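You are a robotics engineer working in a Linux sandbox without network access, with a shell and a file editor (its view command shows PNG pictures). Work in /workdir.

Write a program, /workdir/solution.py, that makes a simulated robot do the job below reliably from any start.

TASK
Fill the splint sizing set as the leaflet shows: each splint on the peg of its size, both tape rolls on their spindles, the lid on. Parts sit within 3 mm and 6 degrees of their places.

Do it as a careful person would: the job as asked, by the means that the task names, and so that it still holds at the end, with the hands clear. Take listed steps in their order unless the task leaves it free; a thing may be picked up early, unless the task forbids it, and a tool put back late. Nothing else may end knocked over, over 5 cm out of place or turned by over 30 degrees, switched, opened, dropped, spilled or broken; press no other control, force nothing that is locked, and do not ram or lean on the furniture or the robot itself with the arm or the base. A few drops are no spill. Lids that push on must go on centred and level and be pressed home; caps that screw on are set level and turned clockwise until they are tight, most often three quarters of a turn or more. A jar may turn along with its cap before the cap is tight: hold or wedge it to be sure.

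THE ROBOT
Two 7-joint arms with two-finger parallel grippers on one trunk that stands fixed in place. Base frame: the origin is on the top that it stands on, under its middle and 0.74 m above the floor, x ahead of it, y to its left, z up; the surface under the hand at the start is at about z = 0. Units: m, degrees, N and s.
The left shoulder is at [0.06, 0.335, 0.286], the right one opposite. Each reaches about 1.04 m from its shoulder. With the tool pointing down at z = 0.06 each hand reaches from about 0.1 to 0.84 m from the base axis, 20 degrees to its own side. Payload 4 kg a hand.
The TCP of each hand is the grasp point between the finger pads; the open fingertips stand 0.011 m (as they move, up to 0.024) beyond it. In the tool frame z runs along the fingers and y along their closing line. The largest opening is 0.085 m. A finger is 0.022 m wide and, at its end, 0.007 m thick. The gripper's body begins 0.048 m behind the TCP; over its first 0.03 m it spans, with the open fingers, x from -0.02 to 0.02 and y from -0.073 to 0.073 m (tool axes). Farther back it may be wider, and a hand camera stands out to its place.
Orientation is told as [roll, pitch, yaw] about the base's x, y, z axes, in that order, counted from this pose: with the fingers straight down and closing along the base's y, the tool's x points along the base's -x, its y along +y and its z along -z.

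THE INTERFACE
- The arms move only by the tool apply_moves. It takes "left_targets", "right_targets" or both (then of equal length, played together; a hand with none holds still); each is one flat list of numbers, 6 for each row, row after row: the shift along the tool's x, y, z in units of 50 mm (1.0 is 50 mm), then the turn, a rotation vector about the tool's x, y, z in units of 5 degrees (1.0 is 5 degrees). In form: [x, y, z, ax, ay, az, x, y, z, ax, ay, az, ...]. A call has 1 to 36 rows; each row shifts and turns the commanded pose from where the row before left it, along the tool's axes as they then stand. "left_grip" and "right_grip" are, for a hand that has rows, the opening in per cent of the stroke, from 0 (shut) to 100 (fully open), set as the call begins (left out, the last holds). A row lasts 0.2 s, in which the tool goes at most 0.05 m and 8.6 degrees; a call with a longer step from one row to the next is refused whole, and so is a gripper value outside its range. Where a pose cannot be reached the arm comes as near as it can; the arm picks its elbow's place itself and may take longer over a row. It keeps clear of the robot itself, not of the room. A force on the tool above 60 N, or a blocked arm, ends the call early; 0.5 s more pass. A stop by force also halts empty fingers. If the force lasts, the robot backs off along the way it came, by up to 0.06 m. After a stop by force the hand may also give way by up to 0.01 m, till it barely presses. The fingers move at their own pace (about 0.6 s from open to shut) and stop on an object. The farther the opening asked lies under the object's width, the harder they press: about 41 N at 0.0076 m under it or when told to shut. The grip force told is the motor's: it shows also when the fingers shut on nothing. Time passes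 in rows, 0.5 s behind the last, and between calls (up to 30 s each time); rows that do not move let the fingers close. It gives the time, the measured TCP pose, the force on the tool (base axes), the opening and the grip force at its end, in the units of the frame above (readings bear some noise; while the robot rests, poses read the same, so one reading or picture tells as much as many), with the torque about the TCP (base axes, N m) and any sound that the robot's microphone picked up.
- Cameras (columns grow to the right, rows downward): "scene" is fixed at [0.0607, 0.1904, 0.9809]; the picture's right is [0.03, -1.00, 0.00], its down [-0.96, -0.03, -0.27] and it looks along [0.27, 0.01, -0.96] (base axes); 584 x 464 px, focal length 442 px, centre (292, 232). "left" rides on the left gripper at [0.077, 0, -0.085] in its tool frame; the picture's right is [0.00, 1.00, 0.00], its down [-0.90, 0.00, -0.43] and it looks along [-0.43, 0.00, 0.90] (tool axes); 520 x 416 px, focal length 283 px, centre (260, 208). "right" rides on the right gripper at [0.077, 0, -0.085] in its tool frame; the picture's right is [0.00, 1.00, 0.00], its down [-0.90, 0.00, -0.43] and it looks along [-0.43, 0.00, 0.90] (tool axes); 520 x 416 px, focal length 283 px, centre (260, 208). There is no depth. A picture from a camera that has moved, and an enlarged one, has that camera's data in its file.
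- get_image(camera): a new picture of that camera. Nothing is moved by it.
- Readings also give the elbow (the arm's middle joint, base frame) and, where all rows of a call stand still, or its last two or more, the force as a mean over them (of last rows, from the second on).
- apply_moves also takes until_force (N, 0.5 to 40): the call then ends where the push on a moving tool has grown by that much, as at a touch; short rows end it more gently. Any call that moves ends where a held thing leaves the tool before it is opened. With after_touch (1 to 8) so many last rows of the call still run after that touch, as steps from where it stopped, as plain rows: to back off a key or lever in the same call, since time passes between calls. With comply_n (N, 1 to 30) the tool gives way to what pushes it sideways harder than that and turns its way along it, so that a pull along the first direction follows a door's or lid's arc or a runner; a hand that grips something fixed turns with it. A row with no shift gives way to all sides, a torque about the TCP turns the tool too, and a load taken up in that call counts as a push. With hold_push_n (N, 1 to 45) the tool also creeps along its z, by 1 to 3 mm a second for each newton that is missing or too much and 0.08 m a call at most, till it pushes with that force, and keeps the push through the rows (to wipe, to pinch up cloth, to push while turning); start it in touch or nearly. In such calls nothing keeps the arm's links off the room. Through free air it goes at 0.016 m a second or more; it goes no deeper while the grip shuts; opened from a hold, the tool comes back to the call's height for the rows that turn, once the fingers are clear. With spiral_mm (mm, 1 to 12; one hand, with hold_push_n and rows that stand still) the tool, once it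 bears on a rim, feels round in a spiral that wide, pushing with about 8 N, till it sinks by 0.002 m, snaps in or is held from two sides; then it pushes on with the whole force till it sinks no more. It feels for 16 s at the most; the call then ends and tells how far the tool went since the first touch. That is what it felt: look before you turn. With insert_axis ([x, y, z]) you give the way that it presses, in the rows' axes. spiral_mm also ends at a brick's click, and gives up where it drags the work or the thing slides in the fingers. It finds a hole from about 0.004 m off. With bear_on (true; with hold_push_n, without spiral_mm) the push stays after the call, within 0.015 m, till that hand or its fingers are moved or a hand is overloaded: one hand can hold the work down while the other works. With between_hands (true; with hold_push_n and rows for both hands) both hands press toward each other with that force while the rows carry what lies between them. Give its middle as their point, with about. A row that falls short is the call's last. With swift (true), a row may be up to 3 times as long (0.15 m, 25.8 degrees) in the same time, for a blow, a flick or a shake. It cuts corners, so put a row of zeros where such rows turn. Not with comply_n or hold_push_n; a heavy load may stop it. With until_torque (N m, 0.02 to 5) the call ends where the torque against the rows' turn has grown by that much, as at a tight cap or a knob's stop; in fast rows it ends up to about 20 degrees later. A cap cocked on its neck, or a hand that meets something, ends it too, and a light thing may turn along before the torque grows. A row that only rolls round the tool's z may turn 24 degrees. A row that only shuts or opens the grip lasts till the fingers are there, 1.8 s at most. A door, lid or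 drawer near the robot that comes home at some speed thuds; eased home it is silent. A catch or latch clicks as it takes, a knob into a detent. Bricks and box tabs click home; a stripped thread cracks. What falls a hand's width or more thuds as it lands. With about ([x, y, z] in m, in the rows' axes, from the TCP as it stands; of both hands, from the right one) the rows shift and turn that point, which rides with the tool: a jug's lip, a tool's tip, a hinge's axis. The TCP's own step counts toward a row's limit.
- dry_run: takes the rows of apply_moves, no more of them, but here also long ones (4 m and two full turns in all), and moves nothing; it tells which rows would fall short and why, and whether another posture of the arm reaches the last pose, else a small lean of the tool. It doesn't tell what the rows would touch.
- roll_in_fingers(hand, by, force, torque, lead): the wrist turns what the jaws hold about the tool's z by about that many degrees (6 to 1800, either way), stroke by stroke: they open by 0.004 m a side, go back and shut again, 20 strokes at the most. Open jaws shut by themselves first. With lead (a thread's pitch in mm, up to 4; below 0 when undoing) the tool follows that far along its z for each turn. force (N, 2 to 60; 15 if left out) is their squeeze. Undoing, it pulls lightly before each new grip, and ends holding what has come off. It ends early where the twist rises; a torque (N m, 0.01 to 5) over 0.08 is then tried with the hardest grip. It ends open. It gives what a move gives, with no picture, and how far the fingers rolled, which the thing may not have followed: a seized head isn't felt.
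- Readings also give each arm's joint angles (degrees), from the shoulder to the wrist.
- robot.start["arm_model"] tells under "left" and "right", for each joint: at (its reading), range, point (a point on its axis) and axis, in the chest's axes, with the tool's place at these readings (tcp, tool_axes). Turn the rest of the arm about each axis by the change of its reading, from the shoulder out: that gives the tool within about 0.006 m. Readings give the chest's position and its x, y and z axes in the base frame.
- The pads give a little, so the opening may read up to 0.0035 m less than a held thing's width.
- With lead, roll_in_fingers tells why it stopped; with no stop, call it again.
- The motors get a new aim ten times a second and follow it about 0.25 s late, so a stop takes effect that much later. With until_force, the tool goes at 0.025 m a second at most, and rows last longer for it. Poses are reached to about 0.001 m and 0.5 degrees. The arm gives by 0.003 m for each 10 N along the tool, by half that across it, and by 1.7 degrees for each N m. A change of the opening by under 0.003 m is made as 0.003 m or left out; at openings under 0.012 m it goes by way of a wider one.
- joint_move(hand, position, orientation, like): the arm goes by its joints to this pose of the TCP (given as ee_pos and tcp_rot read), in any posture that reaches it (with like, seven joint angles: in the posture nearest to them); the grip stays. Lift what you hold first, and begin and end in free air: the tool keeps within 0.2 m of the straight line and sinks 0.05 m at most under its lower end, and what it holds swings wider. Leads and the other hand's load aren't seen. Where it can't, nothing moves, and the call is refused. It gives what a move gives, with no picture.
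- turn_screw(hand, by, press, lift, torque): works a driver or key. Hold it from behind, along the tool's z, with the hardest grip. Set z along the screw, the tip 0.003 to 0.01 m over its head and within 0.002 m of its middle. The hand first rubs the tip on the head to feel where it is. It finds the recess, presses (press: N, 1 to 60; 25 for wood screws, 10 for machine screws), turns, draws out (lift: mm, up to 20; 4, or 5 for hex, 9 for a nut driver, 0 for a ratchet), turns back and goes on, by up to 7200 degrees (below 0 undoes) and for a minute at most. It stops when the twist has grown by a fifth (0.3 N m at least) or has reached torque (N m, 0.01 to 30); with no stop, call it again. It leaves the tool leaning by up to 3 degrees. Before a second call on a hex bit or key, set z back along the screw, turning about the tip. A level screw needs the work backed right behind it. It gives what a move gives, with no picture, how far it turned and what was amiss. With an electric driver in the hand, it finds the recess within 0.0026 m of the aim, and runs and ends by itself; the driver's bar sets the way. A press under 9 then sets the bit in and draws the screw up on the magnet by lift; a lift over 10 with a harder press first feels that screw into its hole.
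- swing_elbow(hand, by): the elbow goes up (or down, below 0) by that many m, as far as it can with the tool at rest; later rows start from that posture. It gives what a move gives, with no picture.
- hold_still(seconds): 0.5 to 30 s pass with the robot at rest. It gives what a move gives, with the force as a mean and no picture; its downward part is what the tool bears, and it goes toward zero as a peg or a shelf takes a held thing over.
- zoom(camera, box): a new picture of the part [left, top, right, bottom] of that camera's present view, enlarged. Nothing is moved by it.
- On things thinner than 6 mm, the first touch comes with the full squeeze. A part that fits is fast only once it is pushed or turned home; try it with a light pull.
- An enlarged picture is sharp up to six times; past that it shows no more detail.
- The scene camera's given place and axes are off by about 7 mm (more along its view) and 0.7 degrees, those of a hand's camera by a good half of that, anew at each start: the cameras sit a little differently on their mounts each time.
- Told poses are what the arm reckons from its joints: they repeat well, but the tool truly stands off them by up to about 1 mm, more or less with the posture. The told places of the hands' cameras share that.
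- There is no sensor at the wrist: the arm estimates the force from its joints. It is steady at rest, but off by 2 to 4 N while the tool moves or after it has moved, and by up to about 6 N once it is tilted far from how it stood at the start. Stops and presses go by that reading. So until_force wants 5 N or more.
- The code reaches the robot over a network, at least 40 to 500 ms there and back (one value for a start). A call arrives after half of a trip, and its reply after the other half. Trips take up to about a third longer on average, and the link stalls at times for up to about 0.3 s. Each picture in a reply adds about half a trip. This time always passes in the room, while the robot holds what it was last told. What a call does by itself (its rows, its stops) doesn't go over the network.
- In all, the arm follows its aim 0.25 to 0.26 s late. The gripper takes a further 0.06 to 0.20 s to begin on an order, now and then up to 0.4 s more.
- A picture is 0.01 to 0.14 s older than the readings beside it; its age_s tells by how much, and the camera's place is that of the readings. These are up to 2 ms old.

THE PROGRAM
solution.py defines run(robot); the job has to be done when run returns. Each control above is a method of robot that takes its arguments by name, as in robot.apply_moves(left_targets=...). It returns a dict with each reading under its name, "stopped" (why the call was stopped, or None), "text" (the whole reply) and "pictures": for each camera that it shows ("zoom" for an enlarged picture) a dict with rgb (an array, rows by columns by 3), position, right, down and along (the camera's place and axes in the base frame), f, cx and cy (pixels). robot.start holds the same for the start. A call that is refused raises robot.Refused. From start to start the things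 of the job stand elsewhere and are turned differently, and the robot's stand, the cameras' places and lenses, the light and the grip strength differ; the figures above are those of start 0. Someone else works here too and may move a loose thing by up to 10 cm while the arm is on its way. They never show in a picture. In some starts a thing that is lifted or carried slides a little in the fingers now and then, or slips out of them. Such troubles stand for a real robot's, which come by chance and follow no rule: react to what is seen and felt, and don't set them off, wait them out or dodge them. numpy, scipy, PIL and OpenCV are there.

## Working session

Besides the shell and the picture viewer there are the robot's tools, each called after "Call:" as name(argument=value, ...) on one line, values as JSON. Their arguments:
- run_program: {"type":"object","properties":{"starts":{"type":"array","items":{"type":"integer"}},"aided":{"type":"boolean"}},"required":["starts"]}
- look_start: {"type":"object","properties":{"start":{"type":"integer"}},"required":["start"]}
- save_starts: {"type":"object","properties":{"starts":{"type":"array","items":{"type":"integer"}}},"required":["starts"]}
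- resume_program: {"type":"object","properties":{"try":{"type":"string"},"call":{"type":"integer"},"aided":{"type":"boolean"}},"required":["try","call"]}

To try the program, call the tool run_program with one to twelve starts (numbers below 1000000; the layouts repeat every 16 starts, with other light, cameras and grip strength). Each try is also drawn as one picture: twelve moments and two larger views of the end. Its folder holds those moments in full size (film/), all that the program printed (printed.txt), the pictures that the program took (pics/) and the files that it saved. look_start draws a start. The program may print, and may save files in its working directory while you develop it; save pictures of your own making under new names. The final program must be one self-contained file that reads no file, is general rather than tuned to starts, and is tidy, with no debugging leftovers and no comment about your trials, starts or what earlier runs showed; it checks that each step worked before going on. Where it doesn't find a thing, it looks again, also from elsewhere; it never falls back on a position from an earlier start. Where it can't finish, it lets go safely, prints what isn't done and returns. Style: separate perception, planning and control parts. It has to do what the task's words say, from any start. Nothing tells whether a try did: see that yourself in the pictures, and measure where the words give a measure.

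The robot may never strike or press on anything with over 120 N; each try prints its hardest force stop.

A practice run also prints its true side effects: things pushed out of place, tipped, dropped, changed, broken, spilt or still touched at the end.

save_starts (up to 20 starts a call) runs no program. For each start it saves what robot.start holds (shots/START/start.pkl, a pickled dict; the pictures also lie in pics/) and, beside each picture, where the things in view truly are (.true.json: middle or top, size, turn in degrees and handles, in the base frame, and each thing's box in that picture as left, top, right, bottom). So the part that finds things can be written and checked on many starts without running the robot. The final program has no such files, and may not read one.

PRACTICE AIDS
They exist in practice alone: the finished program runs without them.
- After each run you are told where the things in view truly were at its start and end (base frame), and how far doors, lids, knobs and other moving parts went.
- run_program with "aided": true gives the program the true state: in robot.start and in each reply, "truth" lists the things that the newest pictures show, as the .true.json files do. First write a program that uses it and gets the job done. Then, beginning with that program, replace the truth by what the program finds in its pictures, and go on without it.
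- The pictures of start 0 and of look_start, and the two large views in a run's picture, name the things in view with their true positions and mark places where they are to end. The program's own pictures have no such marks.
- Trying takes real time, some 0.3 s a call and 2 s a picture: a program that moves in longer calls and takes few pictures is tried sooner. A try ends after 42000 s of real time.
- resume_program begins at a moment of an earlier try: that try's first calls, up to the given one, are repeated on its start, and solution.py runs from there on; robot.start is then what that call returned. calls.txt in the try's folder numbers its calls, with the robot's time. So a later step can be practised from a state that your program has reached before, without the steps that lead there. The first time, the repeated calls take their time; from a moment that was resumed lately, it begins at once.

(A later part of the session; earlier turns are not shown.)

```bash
    "tape": (-60, 48, 0.08, 0.45, -1.4, 9), "skin": (-42, 28, 0.12, 0.42, -0.8, 9),
    "navy": (110, 22, 0.16, 0.62, -9, -0.2), "glass": (165, 35, 0.06, 0.26, -0.7, 0.5),
    "table": (-148, 22, 0.12, 0.4, -9, 9), "paper": (0, 180, 0, 0.13, -0.55, 9),
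    "carton": (-66, 14, 0.33, 0.85, -1.2, 9),
}


def log_colour(rgb):
    """Log ratios of red and of blue to green, and log of green."""
    log = np.log(rgb + 4)
    return np.stack([log[..., 0] - log[..., 1], log[..., 2] - log[..., 1], log[..., 1]], -1)


class Camera:
    """What has been learnt of one camera: how it sits on its mount, and the table's colour."""

    def __init__(self):
        self.mount = np.eye(4)
        self.calibrated = False
        self.table = np.array([-0.19, -0.15, 5.0])

    def learn_table(self, views):
        pixels = np.concatenate([log_colour(view.smooth[::4, ::4]).reshape(-1, 3) for view in views])
        green = pixels[(pixels[:, 0] + pixels[:, 1] < -0.2) & (pixels[:, 0] < -0.04) & (pixels[:, 2] > 4)]
        if len(green) > 200:
            self.table = np.median(green, 0)


class View:
    """One picture with its camera's geometry and the robot's own parts that hide some of it."""

    def __init__(self, picture, camera, robot_solids=()):
        self.camera = camera
        self.robot_solids = list(robot_solids)
        self.smooth = cv2.GaussianBlur(np.asarray(picture["rgb"], np.float32), (0, 0), 0.8)
        self.size = np.array(self.smooth.shape[1::-1])
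        self.focal = picture["f"]
        self.centre = np.array([picture["cx"], picture["cy"]]) - 0.5
        self.told = frame(picture["position"])
        axes = np.column_stack([picture["right"], picture["down"], picture["along"]])
        self.told[:3, :3] = Rotation.from_matrix(axes).as_matrix()

    @property
    def pose(self):
        return self.told @ self.camera.mount

    @property
    def eye(self):
        return self.pose[:3, 3]

    def local(self, points):
        pose = self.pose
        return (np.asarray(points) - pose[:3, 3]) @ pose[:3, :3]

    def project(self, points):
        local = self.local(points)
        return self.centre + self.focal * local[..., :2] / np.maximum(local[..., 2:], 0.004)

    def on_level(self, pixel, height):
        """Where a pixel's ray meets a level plane, or None if it does not."""
        ray = self.pose[:3, :3] @ np.append((pixel - self.centre) / self.focal, 1)
        return self.eye + ray * (height - self.eye[2]) / ray[2] if ray[2] < -0.15 else None

    def scale(self, point):
        """Pixels to the metre at a point."""
        return self.focal / max(self.local(point)[2], 0.02)

    def contains(self, pixels, border=0):
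        return ((pixels >= border) & (pixels <= self.size - 1 - border)).all(-1)

    def sample(self, image, pixels):
        flat = pixels.reshape(-1, 2).clip(-10, 5000).astype(np.float32)
        padded = np.resize(flat, (len(flat) // 512 + 1, 512, 2))
        values = cv2.remap(image, padded, None, cv2.INTER_LINEAR, borderMode=cv2.BORDER_REPLICATE)
        return values.reshape(-1, *image.shape[2:])[:len(flat)].reshape(pixels.shape[:-1] + image.shape[2:])

    def outline(self, solid):
        return cv2.convexHull(self.project(solid.points).astype(np.float32))[:, 0]

    def cover(self, solids, grow=0):
        """Mask of the pixels that the solids cover."""
        mask = np.zeros(self.size[::-1], np.uint8)
        for solid in solids:
            if self.local(solid.points)[:, 2].max() > 0.02:
                cv2.fillConvexPoly(mask, np.round(self.outline(solid)).astype(np.int32), 1)
        return cv2.dilate(mask, np.ones((2 * grow + 1,) * 2, np.uint8)) if grow else mask

    def robot_mask(self):
        return self.cover(self.robot_solids, 2 if self.camera.calibrated else 8)

    @cached_property
    def tint(self):
        """Hue, saturation and log brightness of every pixel."""
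        colour = log_colour(self.smooth) - self.camera.table.astype(np.float32)
        a, b = colour[..., 0] + TABLE_TINT[0], colour[..., 1] + TABLE_TINT[1]
        return np.degrees(np.arctan2(b, a)), np.hypot(a, b), colour[..., 2]

    def colour_mask(self, name):
        centre, tolerance, weak, strong, dark, bright = COLOURS[name]
        hue, saturation, level = self.tint
        return ((np.abs(wrap(hue - centre)) <= tolerance) & (saturation >= weak) & (saturation <= strong)
                & (level >= dark) & (level <= bright)).astype(np.float32)

    @cached_property
    def gradients(self):
        return [cv2.Sobel(self.smooth, cv2.CV_32F, *order, ksize=1) / 2 for order in ((1, 0), (0, 1))]

    @cached_property
    def edge_floor(self):
        """Least slope that counts as an edge and not as grain."""
        return max(1.5, 2.5 * np.median(np.linalg.norm(self.gradients[0][::3, ::3], axis=-1)))

    def slope(self, pixels, normals):
        dx, dy = (self.sample(gradient, pixels) for gradient in self.gradients)
        return np.linalg.norm(dx * normals[..., :1] + dy * normals[..., 1:], axis=-1)

    def find_edges(self, pixels, normals, reach):
        """Offset along each normal to the clearest edge nearby, and whether there is one."""
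        steps = np.arange(-reach - 0.5, reach + 0.75, 0.5)
        slope = self.slope(pixels[:, None] + steps[:, None] * normals[:, None], normals[:, None])
        before, middle, after = slope[:, :-2], slope[:, 1:-1], slope[:, 2:]
        peaks = (middle >= before) & (middle >= after) & (middle > self.edge_floor)
        merit = peaks * np.sqrt(middle) * np.exp(-0.5 * (steps[1:-1] / reach) ** 2)
        rows, best = np.arange(len(pixels)), merit.argmax(1)
        a, b, c = before[rows, best], middle[rows, best], after[rows, best]
        fine = np.clip(0.5 * (a - c) / np.minimum(a - 2 * b + c, -1e-6), -1, 1)
        return steps[1:-1][best] + 0.5 * fine, peaks.any(1)

    def best_shift(self, pixels, normals, reach):
        """The shift of a whole outline that lays it best on the picture's edges."""
        steps = np.linspace(-reach, reach, 2 * int(min(reach / 1.2, 20)) + 1)
        shifts = np.stack(np.meshgrid(steps, steps), -1).reshape(-1, 2)
        every = max(1, len(pixels) // 120)
        slope = self.slope(pixels[::every] + shifts[:, None], normals[::every])
        return shifts[np.minimum(slope, 5 * self.edge_floor).mean(1).argmax()]


# ---- fitting a shape's outline to the edges in pictures --------------------------------

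@dataclass
class Fit:
    pose: np.ndarray
    support: float
    seen: float


def outline_samples(view, solids, hidden, see_through=False):
    """Visible points on the solids' outlines, their normals in the picture, and the share seen."""
    points, normals, total = [np.zeros((0, 3))], [np.zeros((0, 2))], 0
    ranges = [np.linalg.norm(solid.points.mean(0) - view.eye) for solid in solids]
    large = [np.ptp(solid.points, axis=0).max() > 0.1 for solid in solids]
    order = sorted(range(len(solids)), key=lambda k: (
        large[k], -solids[k].points[:, 2].mean() if large[k] else ranges[k] - solids[k].flat))
    hidden = hidden.copy()
    for solid in (solids[k] for k in order):
        if view.local(solid.points)[:, 2].min() < 0.01:
            continue
        pixels = view.project(solid.points)
        first = cv2.convexHull(pixels.astype(np.float32), returnPoints=False)[:, 0]
        second = np.roll(first, -1)
        sides = pixels[second] - pixels[first]
        lengths = np.linalg.norm(sides, axis=1) + 1e-9
        ends = np.concatenate([[0], np.cumsum(lengths)])
        along = np.arange(0, ends[-1], np.clip(ends[-1] / 60, 1.5, 5))
        side = np.searchsorted(ends, along, "right") - 1
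        share = ((along - ends[side]) / lengths[side])[:, None]
        spots = solid.points[first[side]] * (1 - share) + solid.points[second[side]] * share
        pixels = view.project(spots)
        visible = view.contains(pixels, 4) & (view.sample(hidden, pixels) == 0)
        total += len(spots)
        points.append(spots[visible])
        normals.append((sides[side, ::-1] * (1, -1) / lengths[side, None])[visible])
        if not solid.flat and not see_through:
            hidden |= view.cover([solid], 2)
    points = np.concatenate(points)
    return points, np.concatenate(normals), len(points) / max(total, 1)


def nearer(view, solids, point):
    """Those of the solids that could hide something at a point."""
    lines = point + np.linspace(0.02, 1, 60)[:, None] * (view.eye - point)
    return [solid for solid in solids
            if (gaps := solid.distance(lines, 0.2)).argmin() > 0 or gaps[0] < 0]


def fit_outline(views, shape, pose, shift, turn, reach, blockers=(), axes=None, search=0.0):
    """Refines a pose. `shift` and `turn` are how far it may be off along and about `axes`,
    `reach` is how far edges are sought at first, and `search` how far the whole outline."""
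    axes = np.eye(3) if axes is None else axes
    middle = np.concatenate([solid.points for solid in shape]).mean(0)
    spread = np.concatenate([np.broadcast_to(shift, 3), np.radians(np.broadcast_to(turn, 3))]) + 1e-7
    masks = [view.robot_mask() | view.cover(nearer(view, blockers, carry(pose, middle)), 3) for view in views]
    total, support, seen = np.zeros(6), 0.0, 0.0
    stages = [None] * bool(search) + [1.0, 1.0, 0.6, 0.4, 0.25, 0.15, 0.0, 0.0]
    for stage in stages:
        pivot, solids = carry(pose, middle), placed(shape, pose)
        rows, offsets, widths, shares = [], [], [], []
        for view, mask in zip(views, masks):
            points, normals, share = outline_samples(view, solids, mask)
            shares.append(share)
            if len(points) < 8:
                continue
            pixels, local = view.project(points), view.local(points)
            width = max(2.5, (stage or 0) * reach * view.scale(pivot))
            if stage is None:
                offset = normals @ view.best_shift(pixels, normals, max(3, search * view.scale(pivot)))
            else:
                offset, found = view.find_edges(pixels, normals, width)
                offset = np.where(found, offset, np.nan)
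            depth = local[:, 2:]
            pull = np.hstack([normals, -(normals * local[:, :2]).sum(1, keepdims=True) / depth])
            pull = (view.focal / depth * pull) @ view.pose[:3, :3].T
            rows.append(np.hstack([pull @ axes, np.cross(points - pivot, pull) @ axes]))
            offsets.append(offset)
            widths.append(np.full(len(points), width))
        if not rows:
            return Fit(pose, 0.0, 0.0)
        rows, offsets, widths = np.concatenate(rows), np.concatenate(offsets), np.concatenate(widths)
        found = ~np.isnan(offsets)
        step = robust_step(rows[found], offsets[found], widths[found] / 4, total, spread)
        total += step
        pose = frame(pivot) @ twist(axes @ step[:3], axes @ step[3:]) @ frame(-pivot) @ pose
        support = np.count_nonzero(np.abs(offsets[found] - rows[found] @ step) < 1.0) / len(offsets)
        seen = max(shares)
    return Fit(pose, support, seen)


def robust_step(rows, offsets, widths, so_far, spread):
    """Least-squares step that discounts stray edges and is drawn back to the first guess."""
    step, prior = np.zeros(6), 1 / spread ** 2
    for ease in (4, 2, 1, 1, 1):
        weights = 1 / (1 + ((offsets - rows @ step) / (ease * widths)) ** 2) ** 2
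        step = np.linalg.solve((rows.T * weights) @ rows + np.diag(prior),
                               (rows.T * weights) @ offsets - prior * so_far)
    return step


def fit_stand(views, world, guess=None, reach=3 * MM, search=0.0, free=False, blockers=()):
    """The stand's pose; `free` lets its height and tilt take up an uncalibrated camera's error."""
    guess = world.stand if guess is None else guess
    level = frame((*guess[:2, 3], 0), yaw_of(guess))
    on_it = [part for part in world.parts if part.seated and part.kind != "lid"]
    shape = [BASE_SHAPE, PLATE_SHAPE] + [post for k, post in enumerate(POST_SHAPES)
                                         if all(part.post != k for part in on_it)]
    shape += [part.shape[0].at(part.seat) for part in on_it]
    shift, turn = ((0.02, 0.02, 4 * MM), (0.5, 0.5, 5)) if free else ((0.02, 0.02, 0.1 * MM), (0.02, 0.02, 5))
    others = world.fixtures() + world.part_solids(without=on_it + [world.lid]) + list(blockers)
    return fit_outline(views, shape, level, shift, turn, reach, others, search=search)


def calibrate_mount(camera, views, poses):
    """Finds the mount that makes several views of the stand agree; returns the stand's pose."""
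    marks = np.array([(x, y, z) for x in (-0.1, 0.1) for y in (-0.05, 0.05) for z in (0.02, 0.05)])
    measured = [view.local(carry(pose, marks)) for view, pose in zip(views, poses)]
    first = frame((*poses[0][:2, 3], 0), yaw_of(poses[0]))

    def unpack(x):
        return twist(x[:3], x[3:6]), first @ frame((x[6], x[7], 0), np.degrees(x[8]))

    def misfit(x):
        mount, stand = unpack(x)
        errors = [carry(view.told @ mount, local) - carry(stand, marks) for view, local in zip(views, measured)]
        return np.concatenate([np.ravel(errors) / (1.2 * MM), x[:3] / (3 * MM), x[3:6] / np.radians(0.3)])

    camera.mount, stand = unpack(least_squares(misfit, np.zeros(9), x_scale=0.001).x)
    camera.calibrated = True
    return stand


# ---- finding the large things: colour votes of all views on a grid over the table ----------

class Votes:
    """For each cell of the table and a height, the share of views that see a colour there."""
    CELL = 5 * MM
    CORNER = np.array([-0.3, -0.7])
    COUNT = (280, 320)

    def __init__(self, views):
        self.views = views
        self.open = [1 - view.robot_mask().astype(np.float32) for view in views]
        self.masks, self.maps = {}, {}

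    def level(self, colour, height):
        if colour not in self.masks:
            self.masks[colour] = [np.dstack([view.colour_mask(colour) * free, free])
                                  for view, free in zip(self.views, self.open)]
        if (colour, height) not in self.maps:
            cells = np.moveaxis(np.indices(self.COUNT), 0, -1) * self.CELL + self.CORNER
            points = np.dstack([cells, np.full(self.COUNT, height)])
            tally = np.zeros(self.COUNT + (2,), np.float32)
            for view, mask in zip(self.views, self.masks[colour]):
                pixels = view.project(points)
                steep = view.eye[2] - height > 0.45 * np.linalg.norm(cells - view.eye[:2], axis=-1)
                tally += view.sample(mask, pixels) * (view.contains(pixels) & steep)[..., None]
            self.maps[colour, height] = tally[..., 0] / (tally[..., 1] + 0.3)
        return self.maps[colour, height]

    def search(self, marks, period, step=3):
        """Best level pose for marks (x, y, z in mm, colour, weight), and its score."""
        pad, best = 60, (-np.inf, None)
        maps = {key: np.pad(self.level(key[0], key[1] * MM), pad) for key in {(m[3], m[2]) for m in marks}}
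        spots = np.array([(m[0], m[1], 0) for m in marks]) * MM
        for yaw in range(0, period, step):
            score = np.zeros(self.COUNT, np.float32)
            cells = np.round(carry(frame(yaw=yaw), spots)[:, :2] / self.CELL).astype(int) + pad
            for (i, j), (_, _, z, colour, weight) in zip(cells, marks):
                score += weight * maps[colour, z][i:i + self.COUNT[0], j:j + self.COUNT[1]]
            if score.max() > best[0]:
                cell = np.array(np.unravel_index(score.argmax(), self.COUNT))
                best = score.max(), frame((*(self.CORNER + cell * self.CELL), 0), yaw)
        return best[1], best[0] / sum(max(m[4], 0) for m in marks)

    def cartons(self):
        """Boxes round the large patches of cardboard."""
        patches = ndimage.binary_opening(self.level("carton", 0.07) > 0.7, np.ones((9, 9)))
        labels, count = ndimage.label(patches)
        boxes = []
        for k in range(1, count + 1):
            corners = cv2.boxPoints(cv2.minAreaRect(np.argwhere(labels == k).astype(np.float32)))
            corners = self.CORNER + corners * self.CELL
            boxes.append(Solid([(x, y, z) for x, y in corners for z in (0, 0.135)]))
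        return boxes


def border(half_x, half_y, spacing):
    xs = np.linspace(-half_x, half_x, round(2 * half_x / spacing) + 1)
    ys = np.linspace(-half_y, half_y, round(2 * half_y / spacing) + 1)
    return [(x, y) for x in xs for y in (-half_y, half_y)] + [(x, y) for x in (-half_x, half_x) for y in ys[1:-1]]


def stand_marks(world):
    marks = [(x, y, 22, "white", 1) for x, y in border(117, 53, 26)]
    marks += [(x, y, 22, "white", -1) for x, y in border(131, 67, 28)]
    for part in world.parts[:-1]:
        x, y = part.seat[:2, 3] / MM
        if part.seated:
            marks.append((x, y, 44, part.colour, 2))
        else:
            marks.append((x, y, 44, "skin", 3 if part.kind == "splint" else -3))
    return marks


def lid_marks():
    marks = [(x, 0, 85, "navy", 5) for x in range(-28, 29, 8)]
    marks += [(x, y, 85, "navy", -2) for x, y in border(46, 20, 20)]
    return marks + [(x, y, 70, "glass", 0.7) for x, y in border(115, 50, 35)]


def leaflet_marks():
    marks = []
    for rise in (8, 40, 100, 160, 220):
        y = LEAFLET_FRONT + LEAFLET_RUN * rise / LEAFLET_RISE
        marks += [(x, y, rise, "paper", 1) for x in (-203, -190, -120, -40, 40, 120, 190, 203)]
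        marks += [(x, y, rise, "paper", -1.5) for x in (-219, 219)]
    marks += [(x, LEAFLET_FRONT - 8, 0, "paper", -1) for x in range(-200, 201, 40)]
    marks += [(x, y, 0, "table", 0.5) for x in (-190, 190) for y in (LEAFLET_FRONT - 12, LEAFLET_FRONT - 30)]
    return marks


def find_leaflet(votes):
    pose, score = votes.search(leaflet_marks(), 360, 2)
    return pose if score > 0.3 else None


def find_stand(votes, world):
    pose, score = votes.search(stand_marks(world), 360)
    return pose if score > 0.35 else None


def find_lid(votes):
    pose, score = votes.search(lid_marks(), 180)
    return pose if score > 0.35 else None


def fit_lid(views, world, guess, reach=3 * MM, search=0.0, free=False):
    """The lid's pose: first from its dark handle, then with its faint walls as well."""
    shift, turn = ((0.02, 0.02, 0.01), (5, 5, 5)) if free else ((0.02, 0.02, 0.1 * MM), (0.02, 0.02, 5))
    handle = fit_outline(views, LID_SHAPE[1:], guess, shift, turn, reach, search=search)
    whole = fit_outline(views, LID_SHAPE, handle.pose, shift, turn, 1.5 * MM, world.fixtures())
    return Fit(whole.pose, handle.support, handle.seen)


# ---- finding splints and rolls ------------------------------------------------------------

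@dataclass
class Sighting:
    pose: np.ndarray
    middle: np.ndarray
    score: float


def resting_pose(part, middle, lying=None):
    """A part on the table with its middle over a point: upright, or lying with its top towards a heading."""
    if lying is None:
        return frame((*middle[:2], 0))
    return frame((*middle[:2], part.width / 2), lying, 90) @ frame(-UP * part.height / 2)


def sightings(view, part, world, fallen=False):
    """Places in one picture that have the part's colour and outline, the best first."""
    known = view.robot_mask() | view.cover(world.fixtures() + world.stand_solids(), 2)
    if part.colour == "black" and world.lid.pose is not None:
        known |= view.cover(placed(LID_SHAPE[1:], world.lid.pose), 2)
    mask = view.colour_mask(part.colour) * (1 - known)
    labels, _ = ndimage.label(cv2.morphologyEx(mask, cv2.MORPH_CLOSE, np.ones((3, 3))))
    found = []
    for k, (rows, columns) in enumerate(ndimage.find_objects(labels), 1):
        pixel = np.array([columns.start + columns.stop - 1, rows.start + rows.stop - 1]) / 2
        point = view.on_level(pixel, part.height / 2)
        if point is None or np.linalg.norm(point - view.eye) > 2.6:
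            continue
        area = np.count_nonzero(labels[rows, columns] == k) / (view.scale(point) ** 2 * part.width * part.height)
        if not 0.25 < area < 6:
            continue
        headings = [None] + (list(range(0, 360, 15)) if fallen else [])
        matches = [match_outline(view, part, mask, known, (rows, columns), point, lying) for lying in headings]
        found += [match for match in matches if match.score > 0.35]
    return sorted(found, key=lambda match: -match.score)


def match_outline(view, part, mask, unknown, patch, point, lying):
    """Slides the part's silhouette over a coloured patch: colour inside counts, colour round it against."""
    pose = resting_pose(part, point, lying)
    middle = carry(pose, UP * part.height / 2)
    anchor = view.project(middle)
    outline = view.outline(part.shape[0].at(pose)) - anchor
    rim = max(2, int(3 * MM * view.scale(middle)))
    half = int(min(np.abs(outline).max(), 300)) + rim + 1
    inside = np.zeros((2 * half + 1,) * 2, np.uint8)
    cv2.fillConvexPoly(inside, np.round(outline + half).astype(np.int32), 1)
    ring = cv2.dilate(inside, cv2.getStructuringElement(cv2.MORPH_ELLIPSE, (2 * rim + 1,) * 2)) - inside
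    kernel = (inside / inside.sum() - ring / ring.sum()).astype(np.float32)
    rows, columns = patch
    window = np.s_[rows.start:rows.stop + 2 * half, columns.start:columns.stop + 2 * half]
    field = np.pad(mask + 0.3 * unknown.astype(np.float32), half, constant_values=0.3)[window]
    _, score, _, corner = cv2.minMaxLoc(cv2.matchTemplate(field, kernel, cv2.TM_CCORR))
    best = view.on_level(np.add(corner, (columns.start, rows.start)), middle[2])
    if best is None:
        return Sighting(pose, middle, 0.0)
    return Sighting(resting_pose(part, best, lying), best, score / (0.7 if part.kind == "roll" else 1))


def fit_resting(views, part, world, guess, reach=2 * MM, search=0.0, loose=0.1 * MM):
    """Refines the pose of a splint or roll that rests on the table or on the stand."""
    turn = (0.01, 0.01, 0.01 if tilt_of(guess) < 20 else 10)
    others = world.fixtures() + world.part_solids(without=[part, world.lid])
    return fit_outline(views, part.shape, guess, (0.01, 0.01, loose), turn, reach, others, search=search)


def candidates(views, part, world, fallen=False):
    """Sightings whose outline is borne out by edges, merged over the views, the likeliest first."""
    merged = []
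    for view in views:
        tried = []
        for match in sightings(view, part, world, fallen)[:12 if fallen else 5]:
            if sum(np.linalg.norm(match.middle - other) < 0.02 for other in tried) >= (4 if fallen else 1):
                continue
            tried.append(match.middle)
            fit = fit_outline([view], part.shape[:1], match.pose, (0.01, 0.01, 1 * MM), 0.01, 2 * MM)
            if fit.support < 0.5 or fit.seen < 0.4:
                continue
            middle = carry(fit.pose, UP * part.height / 2)
            sharpness = min(1.0, view.scale(middle) * part.width / 20)
            merged.append(Sighting(fit.pose, middle, match.score * fit.support * sharpness))
    result = []
    for match in sorted(merged, key=lambda match: -match.score):
        same = [other for other in result if np.linalg.norm(other.middle - match.middle) < 0.03]
        if same:
            same[0].score += match.score
        else:
            result.append(match)
    return sorted(result, key=lambda match: -match.score)


def spin_scores(view, part, pose, blockers=()):
    """For each degree that a splint may be turned from `pose`: how well its window and vents show there."""
    heights, radii = part.profile
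    hidden = view.robot_mask() | view.cover(nearer(view, blockers, carry(pose, UP * part.height / 2)), 3)
    image = np.log(view.smooth + 8)
    spins = np.radians(np.arange(360.0))[:, None]

    def read(angles, levels):
        """Colour and visibility of spots on the wall, for every spin."""
        around = spins + angles - np.pi / 2
        radius = np.interp(levels, heights, radii)
        outward = np.stack([np.cos(around), np.sin(around), np.zeros_like(around)], -1)
        points = carry(pose, outward * radius[:, None] + levels[:, None] * UP)
        sight = view.eye - points
        normals = (outward + 0.2 * (levels > heights[1])[:, None] * UP) @ pose[:3, :3].T
        facing = (normals * sight).sum(-1) / np.linalg.norm(sight, axis=-1)
        pixels = view.project(points)
        shown = view.contains(pixels, 2) & (view.sample(hidden, pixels) == 0)
        return view.sample(image, pixels), np.clip((facing - 0.08) / 0.25, 0, 1) * shown

    def window(grow):
        t = np.radians(np.linspace(-25, 205, 24))
        levels = 0.69 * part.height + ((6.2 + 0.73 * part.post) * MM + grow) * np.sin(t)
        across = ((4.6 + 0.5 * part.post) * MM + grow) * np.cos(t)
        return read(np.arcsin(across / np.interp(levels, heights, radii)), levels)

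    def vents(aside):
        angles = np.repeat([-np.pi / 2, np.pi / 2], 3) + aside / radii[0]
        return read(angles, np.tile([8, 16, 24], 2) * MM)

    def evidence(contrast, weight):
        return (weight * (np.tanh(contrast / 0.25) - 0.3)).sum(1)

    score = np.zeros(360)
    for gap in (0.35 * MM, 0.7 * MM):
        (inner, seen_inner), (outer, seen_outer) = window(-gap), window(gap)
        score += 0.5 * evidence(np.abs(outer - inner).max(-1), np.minimum(seen_inner, seen_outer))
    (left, seen_left), (right, seen_right) = vents(-1.9 * MM), vents(1.9 * MM)
    for aside in (-0.7 * MM, 0, 0.7 * MM):
        hole, _ = vents(aside)
        contrast = np.minimum(np.abs(left - hole).max(-1), np.abs(right - hole).max(-1))
        score += evidence(contrast, np.minimum(seen_left, seen_right))
    return score


def best_spin(scores):
    """The spin that the scores single out, or None if they leave it open."""
    scores = ndimage.gaussian_filter1d(scores, 1.0, mode="wrap")
    best = int(scores.argmax())
    offsets = wrap(np.arange(360.0) - best)
    if scores[best] < 2.0 or scores[best] - scores[np.abs(offsets) > 25].max() < 1.8:
        return None
    weights = np.maximum(scores - 0.8 * scores[best], 0) * (np.abs(offsets) < 10)
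    return best + weights @ offsets / weights.sum()


E
cat > build.sh <<'E'
cd /workdir; cat src/[0-9]_*.py > solution.py
E
sh build.sh
cat > tl.py <<'E'
import json,glob,time,sys,pickle,numpy as np
from PIL import Image
import solution as S
np.set_printoptions(precision=4,suppress=True,linewidth=170)
def pic(f):
    j=json.load(open(f[:-4]+'.json'));j['rgb']=np.array(Image.open(f).convert('RGB'));return j
def toolof(p):
    c=S.View(p,S.Camera()).told;a=np.radians(25.53);M=np.eye(4);M[:3,:3]=np.array([[0,1,0],[-np.cos(a),0,-np.sin(a)],[-np.sin(a),0,np.cos(a)]]).T;M[:3,3]=S.CAMERA_IN_TOOL
    return c@np.linalg.inv(M)
def view(p,cam,hand=True,w=85):
    if isinstance(p,str): p=pic(p)
    return S.View(p,cam,S.placed(S.hand_shape(w)[:7],toolof(p)) if hand else ())
def truth(s): return json.load(open(f'/workdir/shots/{s%16}/pics/000_scene.true.json'))['things']
def overlay(v,solids,sc=2):
    import cv2
    im=cv2.resize(v.smooth.clip(0,255).astype(np.uint8),None,fx=sc,fy=sc,interpolation=cv2.INTER_CUBIC)
    for s in solids: cv2.polylines(im,[np.round((v.outline(s)+.5)*sc-.5).astype(np.int32)],True,(255,0,255),1)
    return im
E
cat > t7.py <<'E'
from tl import *
for d in sorted(glob.glob('runs/009_start*')):
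    s=int(d.split('start')[1]);T=truth(s);t0=time.time();vs=[]
    for h in ('left','right'):
        c=S.Camera();a=[view(f,c) for f in sorted(glob.glob(d+f'/pics/*{h}.png'))];c.learn_table(a);vs+=a
    w=S.World();vo=S.Votes(vs);out=f'{s}:'
    for n,m,per in (('leaflet',S.leaflet_marks(),360),('stand',S.stand_marks(w),360),('lid',S.lid_marks(),180)):
        p,sc=vo.search(m,per,2 if n=='leaflet' else 3);t=[t for t in T if n in t['name']][0]
        out+=f" {n} {sc:.2f} {np.linalg.norm(p[:2,3]-t['centre'][:2])*1e3:.0f}mm {S.wrap(S.yaw_of(p)-t['yaw'],per):.0f}d"
        if n=='lid': w.lid.pose=p
        else: setattr(w,n,p)
    w.cartons=vo.cartons();out+=' cartons '+str([c.points.mean(0)[:2].round(2).tolist() for c in w.cartons]);t1=time.time()
    print(out,round(t1-t0,1));out='   '
    for p in w.parts[:9]:
        ts=[t for t in T if p.colour in t['name']];cs=S.candidates(vs,p,w)
        out+=' '+p.colour+':'+','.join(f"{c.score:.1f}"+(f"/{e*1e3:.0f}" if (e:=min(np.linalg.norm(c.middle[:2]-t['centre'][:2]) for t in ts))<.02 else 'X') for c in cs[:4])
    print(out,round(time.time()-t1,1))
E
python3 t7.py
```

```text
0: leaflet 0.55 3mm 1d stand 0.75 4mm 1d lid 0.95 5mm -1d cartons [[0.26, -0.36], [0.76, 0.8], [0.83, 0.62]] 2.3Traceback (most recent call last):
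  File "/workdir/t7.py", line 15, in <module>
    ts=[t for t in T if p.colour in t['name']];cs=S.candidates(vs,p,w)
                                                  ~~~~~~~~~~~~^^^^^^^^
  File "/workdir/solution.py", line 762, in candidates
    fit = fit_outline([view], part.shape[:1], match.pose, (0.01, 0.01, 1 * MM), 0.01, 2 * MM)
  File "/workdir/solution.py", line 502, in fit_outline
    points, normals, share = outline_samples(view, solids, mask)
                             ~~~~~~~~~~~~~~~^^^^^^^^^^^^^^^^^^^^
  File "/workdir/solution.py", line 469, in outline_samples
    share = ((along - ends[side]) / lengths[side])[:, None]
                                    ~~~~~~~^^^^^^
IndexError: index 46 is out of bounds for axis 0 with size 46
```

```bash
cd /workdir; ls; cat build.sh; wc -l src/*; cat src/1_model.py
```

```text
build.sh
kin0.py
mont.py
off.py
pics
runs
shots
solution.py
src
start0
t1.py
t2.py
t3.py
t4.py
t5.py
t6.py
t7.py
tl.py
v
xlib.py
cd /workdir; cat src/[0-9]_*.py > solution.py
  291 src/1_model.py
  542 src/2_perception.py
  833 total
"""Fills the splint sizing set in the leaflet's order: back row, front row, tape rolls, lid.

The file has four parts: the shapes of things (model), finding them in pictures (perception),
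choosing grasps and paths (planning), and moving the arms and checking the result (control).
Lengths are in metres and angles in degrees; a pose is a 4 x 4 matrix in the base frame.
"""
import itertools
from dataclasses import dataclass
from functools import cached_property, lru_cache

import cv2
import numpy as np
from scipy import ndimage
from scipy.optimize import least_squares
from scipy.spatial import ConvexHull
from scipy.spatial.transform import Rotation

MM = 0.001
UP = np.array([0.0, 0.0, 1.0])


# ======================================================================================
# MODEL: frames and the shapes of the set and of the robot
# ======================================================================================

def frame(position=(0, 0, 0), yaw=0.0, pitch=0.0):
    """Pose at a position, pitched about its own y and turned about the vertical."""
    pose = np.eye(4)
    pose[:3, :3] = Rotation.from_euler("ZY", [yaw, pitch], degrees=True).as_matrix()
    pose[:3, 3] = position
    return pose


def twist(shift, turn):
    """Pose of a shift and a rotation vector in radians."""
    pose = frame(shift)
    pose[:3, :3] = Rotation.from_rotvec(turn).as_matrix()
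    return pose


def inverse(pose):
    return np.linalg.inv(pose)


def carry(pose, points):
    return np.asarray(points) @ pose[:3, :3].T + pose[:3, 3]


def shifted(pose, shift):
    return frame(shift) @ pose


def yaw_of(pose):
    return np.degrees(np.arctan2(-pose[0, 1], pose[1, 1]))


def tilt_of(pose):
    return np.degrees(np.arccos(np.clip(pose[2, 2], -1, 1)))


def wrap(angle, period=360.0):
    return (angle + period / 2) % period - period / 2


def heading(yaw):
    return np.array([np.cos(np.radians(yaw)), np.sin(np.radians(yaw)), 0.0])


def apart(first, second):
    """Distance between two poses, seen from above."""
    return np.linalg.norm(first[:2, 3] - second[:2, 3])


class Solid:
    """A convex body: its corner points give its outline, its faces the distance from it."""

    def __init__(self, points, faces=None):
        self.points = np.asarray(points, float)
        if faces is not None:
            self.faces = faces

    @cached_property
    def faces(self):
        return np.unique(ConvexHull(self.points).equations.round(6), axis=0)

    @cached_property
    def flat(self):
        return np.linalg.svd(self.points - self.points.mean(0), compute_uv=False)[2] < 1e-7

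    def at(self, pose):
        return Solid(carry(pose, self.points), None if self.flat else self.faces @ inverse(pose))

    def distance(self, points, within=0.05):
        """Lower bound of each point's distance (negative inside), capped at `within`."""
        low, high = self.points.min(0) - within, self.points.max(0) + within
        near = ((points > low) & (points < high)).all(-1)
        result = np.full(points.shape[:-1], within)
        if near.any():
            gaps = points[near] @ self.faces[:, :3].T + self.faces[:, 3]
            result[near] = np.minimum(gaps.max(1), within)
        return result


def turned(profile, centre=(0, 0), sides=40):
    """Body of revolution from (radius, height) pairs in millimetres."""
    angles = np.linspace(0, 2 * np.pi, sides, endpoint=False)
    return Solid(MM * np.array([(centre[0] + r * np.cos(a), centre[1] + r * np.sin(a), z)
                                for r, z in profile for a in angles]))


def slab(levels):
    """Box with round corners from (half length, half width, corner radius, height) in mm."""
    points = []
    for a, b, r, z in levels:
        for quarter, (sx, sy) in enumerate([(1, 1), (-1, 1), (-1, -1), (1, -1)]):
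            for t in (quarter + np.linspace(0, 1, 5)) * np.pi / 2:
                points.append((sx * (a - r) + r * np.cos(t), sy * (b - r) + r * np.sin(t), z))
    return Solid(MM * np.array(points))


def block(*levels):
    """Hull of level rectangles, each (x from, x to, y from, y to, height) in millimetres."""
    return Solid(MM * np.array([(x, y, z) for x0, x1, y0, y1, z in levels
                                for x, y in ((x0, y0), (x1, y0), (x1, y1), (x0, y1))]))


def rod(start, end, radius):
    axis = np.subtract(end, start)
    length = np.linalg.norm(axis)
    pose = frame(start)
    pose[:3, :3] = Rotation.align_vectors([axis], [UP])[0].as_matrix()
    return turned([(radius / MM, 0), (radius / MM, length / MM)], sides=12).at(pose)


def placed(shape, pose):
    return [solid.at(pose) for solid in shape]


# The stand: x runs from peg 1 to the spindles, y from the front row to the back row.
PLATE_TOP = 22 * MM
LEDGE = 14 * MM
PEG_TOP = 50 * MM
PEGS = [(-102 + 46 * (i % 4), -28 if i < 4 else 30) for i in range(8)]
SPINDLES = [(93, 29), (93, -29)]
BASE_SHAPE = slab([(126.5, 62.5, 8.5, 0), (128, 64, 10, 1.5), (128, 64, 10, 13), (127, 63, 9, 14)])
PLATE_SHAPE = slab([(123.25, 59.25, 3, 14.3), (123.25, 59.25, 3, 20.5), (122.8, 58.8, 2.5, 21.55),
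                    (121.75, 57.75, 1.5, 22)])
POST_SHAPES = [turned([(r, 22), (r, 38), (0.755 * r, 46), (0.36 * r, 50)], peg)
               for peg, r in zip(PEGS, 7.0 + 0.8 * np.arange(8))]
POST_SHAPES += [turned([(11.75, 22), (11.75, 42), (9, 47)], spindle) for spindle in SPINDLES]
STAND_SHAPE = [BASE_SHAPE, PLATE_SHAPE] + POST_SHAPES

LID_TOP = 71 * MM
HANDLE_TOP = 93 * MM
LID_SHAPE = [block((-128, 128, -64, 64, 0), (-128, 128, -64, 64, 71)),
             slab([(31 + 4 * np.cos(a), 4 + 4 * np.cos(a), 0.01 + 4 * np.cos(a), z + 4 * np.sin(a))
                   for z, sign in ((75, -1), (89, 1)) for a in sign * np.radians([0, 30, 60, 90])])]

LEAFLET_FRONT, LEAFLET_RUN, LEAFLET_RISE = -96.5, 153.5, 265.0
LEAFLET_SHAPE = [block((-210, 210, LEAFLET_FRONT, 96.5, 0), (-210, 210, 55, 60, LEAFLET_RISE))]
BEHIND_LEAFLET = block((-900, 900, 150, 400, 0), (-900, 900, 150, 400, 450))


@dataclass(eq=False)
class Part:
    """A loose part. Its origin is the middle of its underside; a splint's window faces -y."""
    name: str
    kind: str
    colour: str
    width: float
    height: float
    shape: list
    seat: np.ndarray
    post: int = None
    pose: np.ndarray = None
    spin_known: bool = False
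    seated: bool = False

    @property
    def upright(self):
        return tilt_of(self.pose) < 20

    @property
    def middle(self):
        return carry(self.pose, UP * self.height / 2)

    @cached_property
    def profile(self):
        """Heights and radii of a splint's outer wall."""
        i = self.post
        return (self.height * np.array([0, 0.632, 0.88, 1]),
                MM * np.array([9.3 + 0.8 * i, 9.3 + 0.8 * i, 7 + 0.76 * i, 4.2 + 0.44 * i]))


def make_parts():
    """All parts, in the order of the leaflet's steps."""
    parts = []
    colours = ["white", "yellow", "orange", "red", "purple", "blue", "green", "black"]
    for i in reversed(range(8)):
        splint = Part(f"{colours[i]} splint (size {i + 1})", "splint", colours[i],
                      (18.6 + 1.6 * i) * MM, (39.1 + 2.17 * i) * MM, [],
                      frame((PEGS[i][0] * MM, PEGS[i][1] * MM, PLATE_TOP)), i)
        heights, radii = splint.profile
        splint.shape = [turned(list(zip(radii / MM, heights / MM)))]
        parts.append(splint)
    for i, (x, y) in enumerate(SPINDLES):
        shape = [turned([(22, 0.5), (22, 24.5)]), turned([(14.5, 25)]), turned([(12.4, 25)])]
        parts.append(Part(f"tape roll {i + 1}", "roll", "tape", 44 * MM, 25 * MM, shape,
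                          frame((x * MM, y * MM, PLATE_TOP)), 8 + i))
    parts.append(Part("lid", "lid", "navy", 16 * MM, HANDLE_TOP, LID_SHAPE, frame(UP * LEDGE)))
    return parts


# The robot. Tool axes: z along the fingers, y along their closing line, the camera towards +x.
STROKE = 85 * MM
SHOULDERS = {"left": np.array([0.06, 0.33, 0.286]), "right": np.array([0.06, -0.33, 0.286])}
UPPER_ARM, FOREARM, WRIST_TO_TCP = 0.4208, 0.3144, 0.3095
LINK_RADIUS = 0.05
TOOL_DOWN = np.diag([-1.0, 1.0, -1.0, 1.0])
CAMERA_IN_TOOL = np.array([0.077, 0.0, -0.085])
TRUNK = [turned([(49, 0), (49, 50), (35, 95)], sides=16),
         block((-105, 72, -26, 26, 93), (-105, 72, -26, 26, 109)),
         block((-105, -45, -32, 32, 93), (-105, -45, -32, 32, 125)),
         rod((0, 0, 0.09), (-0.2, 0, 0.81), 0.018)]
ARM_BASES = {side: turned([(49, 0), (49, 160), (62, 250), (62, 335)], shoulder[:2] / MM, 16)
             for side, shoulder in SHOULDERS.items()}


def tool_pose(position, yaw, lean=0.0):
    """Tool pointing down; a positive lean tips the hand away from its camera's side."""
    return frame(position, yaw, lean) @ TOOL_DOWN


def lean_of(tool):
    along = -tool[:3, 2]
    return np.degrees(np.arctan2(along @ heading(yaw_of(tool)), along[2]))


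def fingertip(opening):
    """How far the fingertips stand beyond the TCP."""
    sine = (opening / 2 - 5 * MM) / (57 * MM)
    return 24.2 * MM - 57 * MM * (1 - np.sqrt(1 - sine ** 2))


@lru_cache(maxsize=None)
def hand_shape(opening_mm):
    """Fingers (first six solids), body, cameras and wrist, in the tool frame."""
    gap, tip = opening_mm / 2, fingertip(opening_mm * MM) / MM
    finger = [[(-11, 11, gap, gap + 7, tip), (-11, 11, gap, gap + 7, tip - 38)],
              [(-8, 8, gap + 7, gap + 13.5, tip - 5), (-14, 14, gap + 4, gap + 28, tip - 44)],
              [(-15, 15, gap + 2, gap + 32, tip - 44), (-19, 19, 10, 70, -70), (-19, 19, 10, 66, -92)]]
    shape = [block(*[(x0, x1, side * y0, side * y1, z) for x0, x1, y0, y1, z in levels])
             for side in (1, -1) for levels in finger]
    return shape + [block((-20, 20, -25, 25, -46), (-22, 22, -42, 42, -76)),
                    turned([(39, -76), (39, -150), (42, -200), (47, -310)], sides=12),
                    block((62, 101, -16, 16, -78), (38, 101, -16, 16, -118)),
                    block((35, 82, -46, 46, -138), (35, 82, -46, 46, -165)),
                    block((-55, -30, -19, 19, -78), (-55, -30, -19, 19, -120))]


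class World:
    """What is known of the table: where the stand, the leaflet, the parts and the cartons are."""

    def __init__(self):
        self.parts = make_parts()
        self.lid = self.parts[-1]
        self.stand = None
        self.leaflet = None
        self.cartons = []

    def pose_of(self, part):
        return self.stand @ part.seat if part.seated else part.pose

    def fixtures(self):
        solids = TRUNK + list(ARM_BASES.values()) + self.cartons
        if self.leaflet is not None:
            solids += placed(LEAFLET_SHAPE, self.leaflet)
        return solids

    def stand_solids(self):
        return [] if self.stand is None else placed(STAND_SHAPE, self.stand)

    def part_solids(self, without=()):
        return [solid for part in self.parts
                if part not in without and self.pose_of(part) is not None
                for solid in placed(part.shape, self.pose_of(part)) if not solid.flat]

    def solids(self, without=()):
        return self.fixtures() + self.stand_solids() + self.part_solids(without)
```

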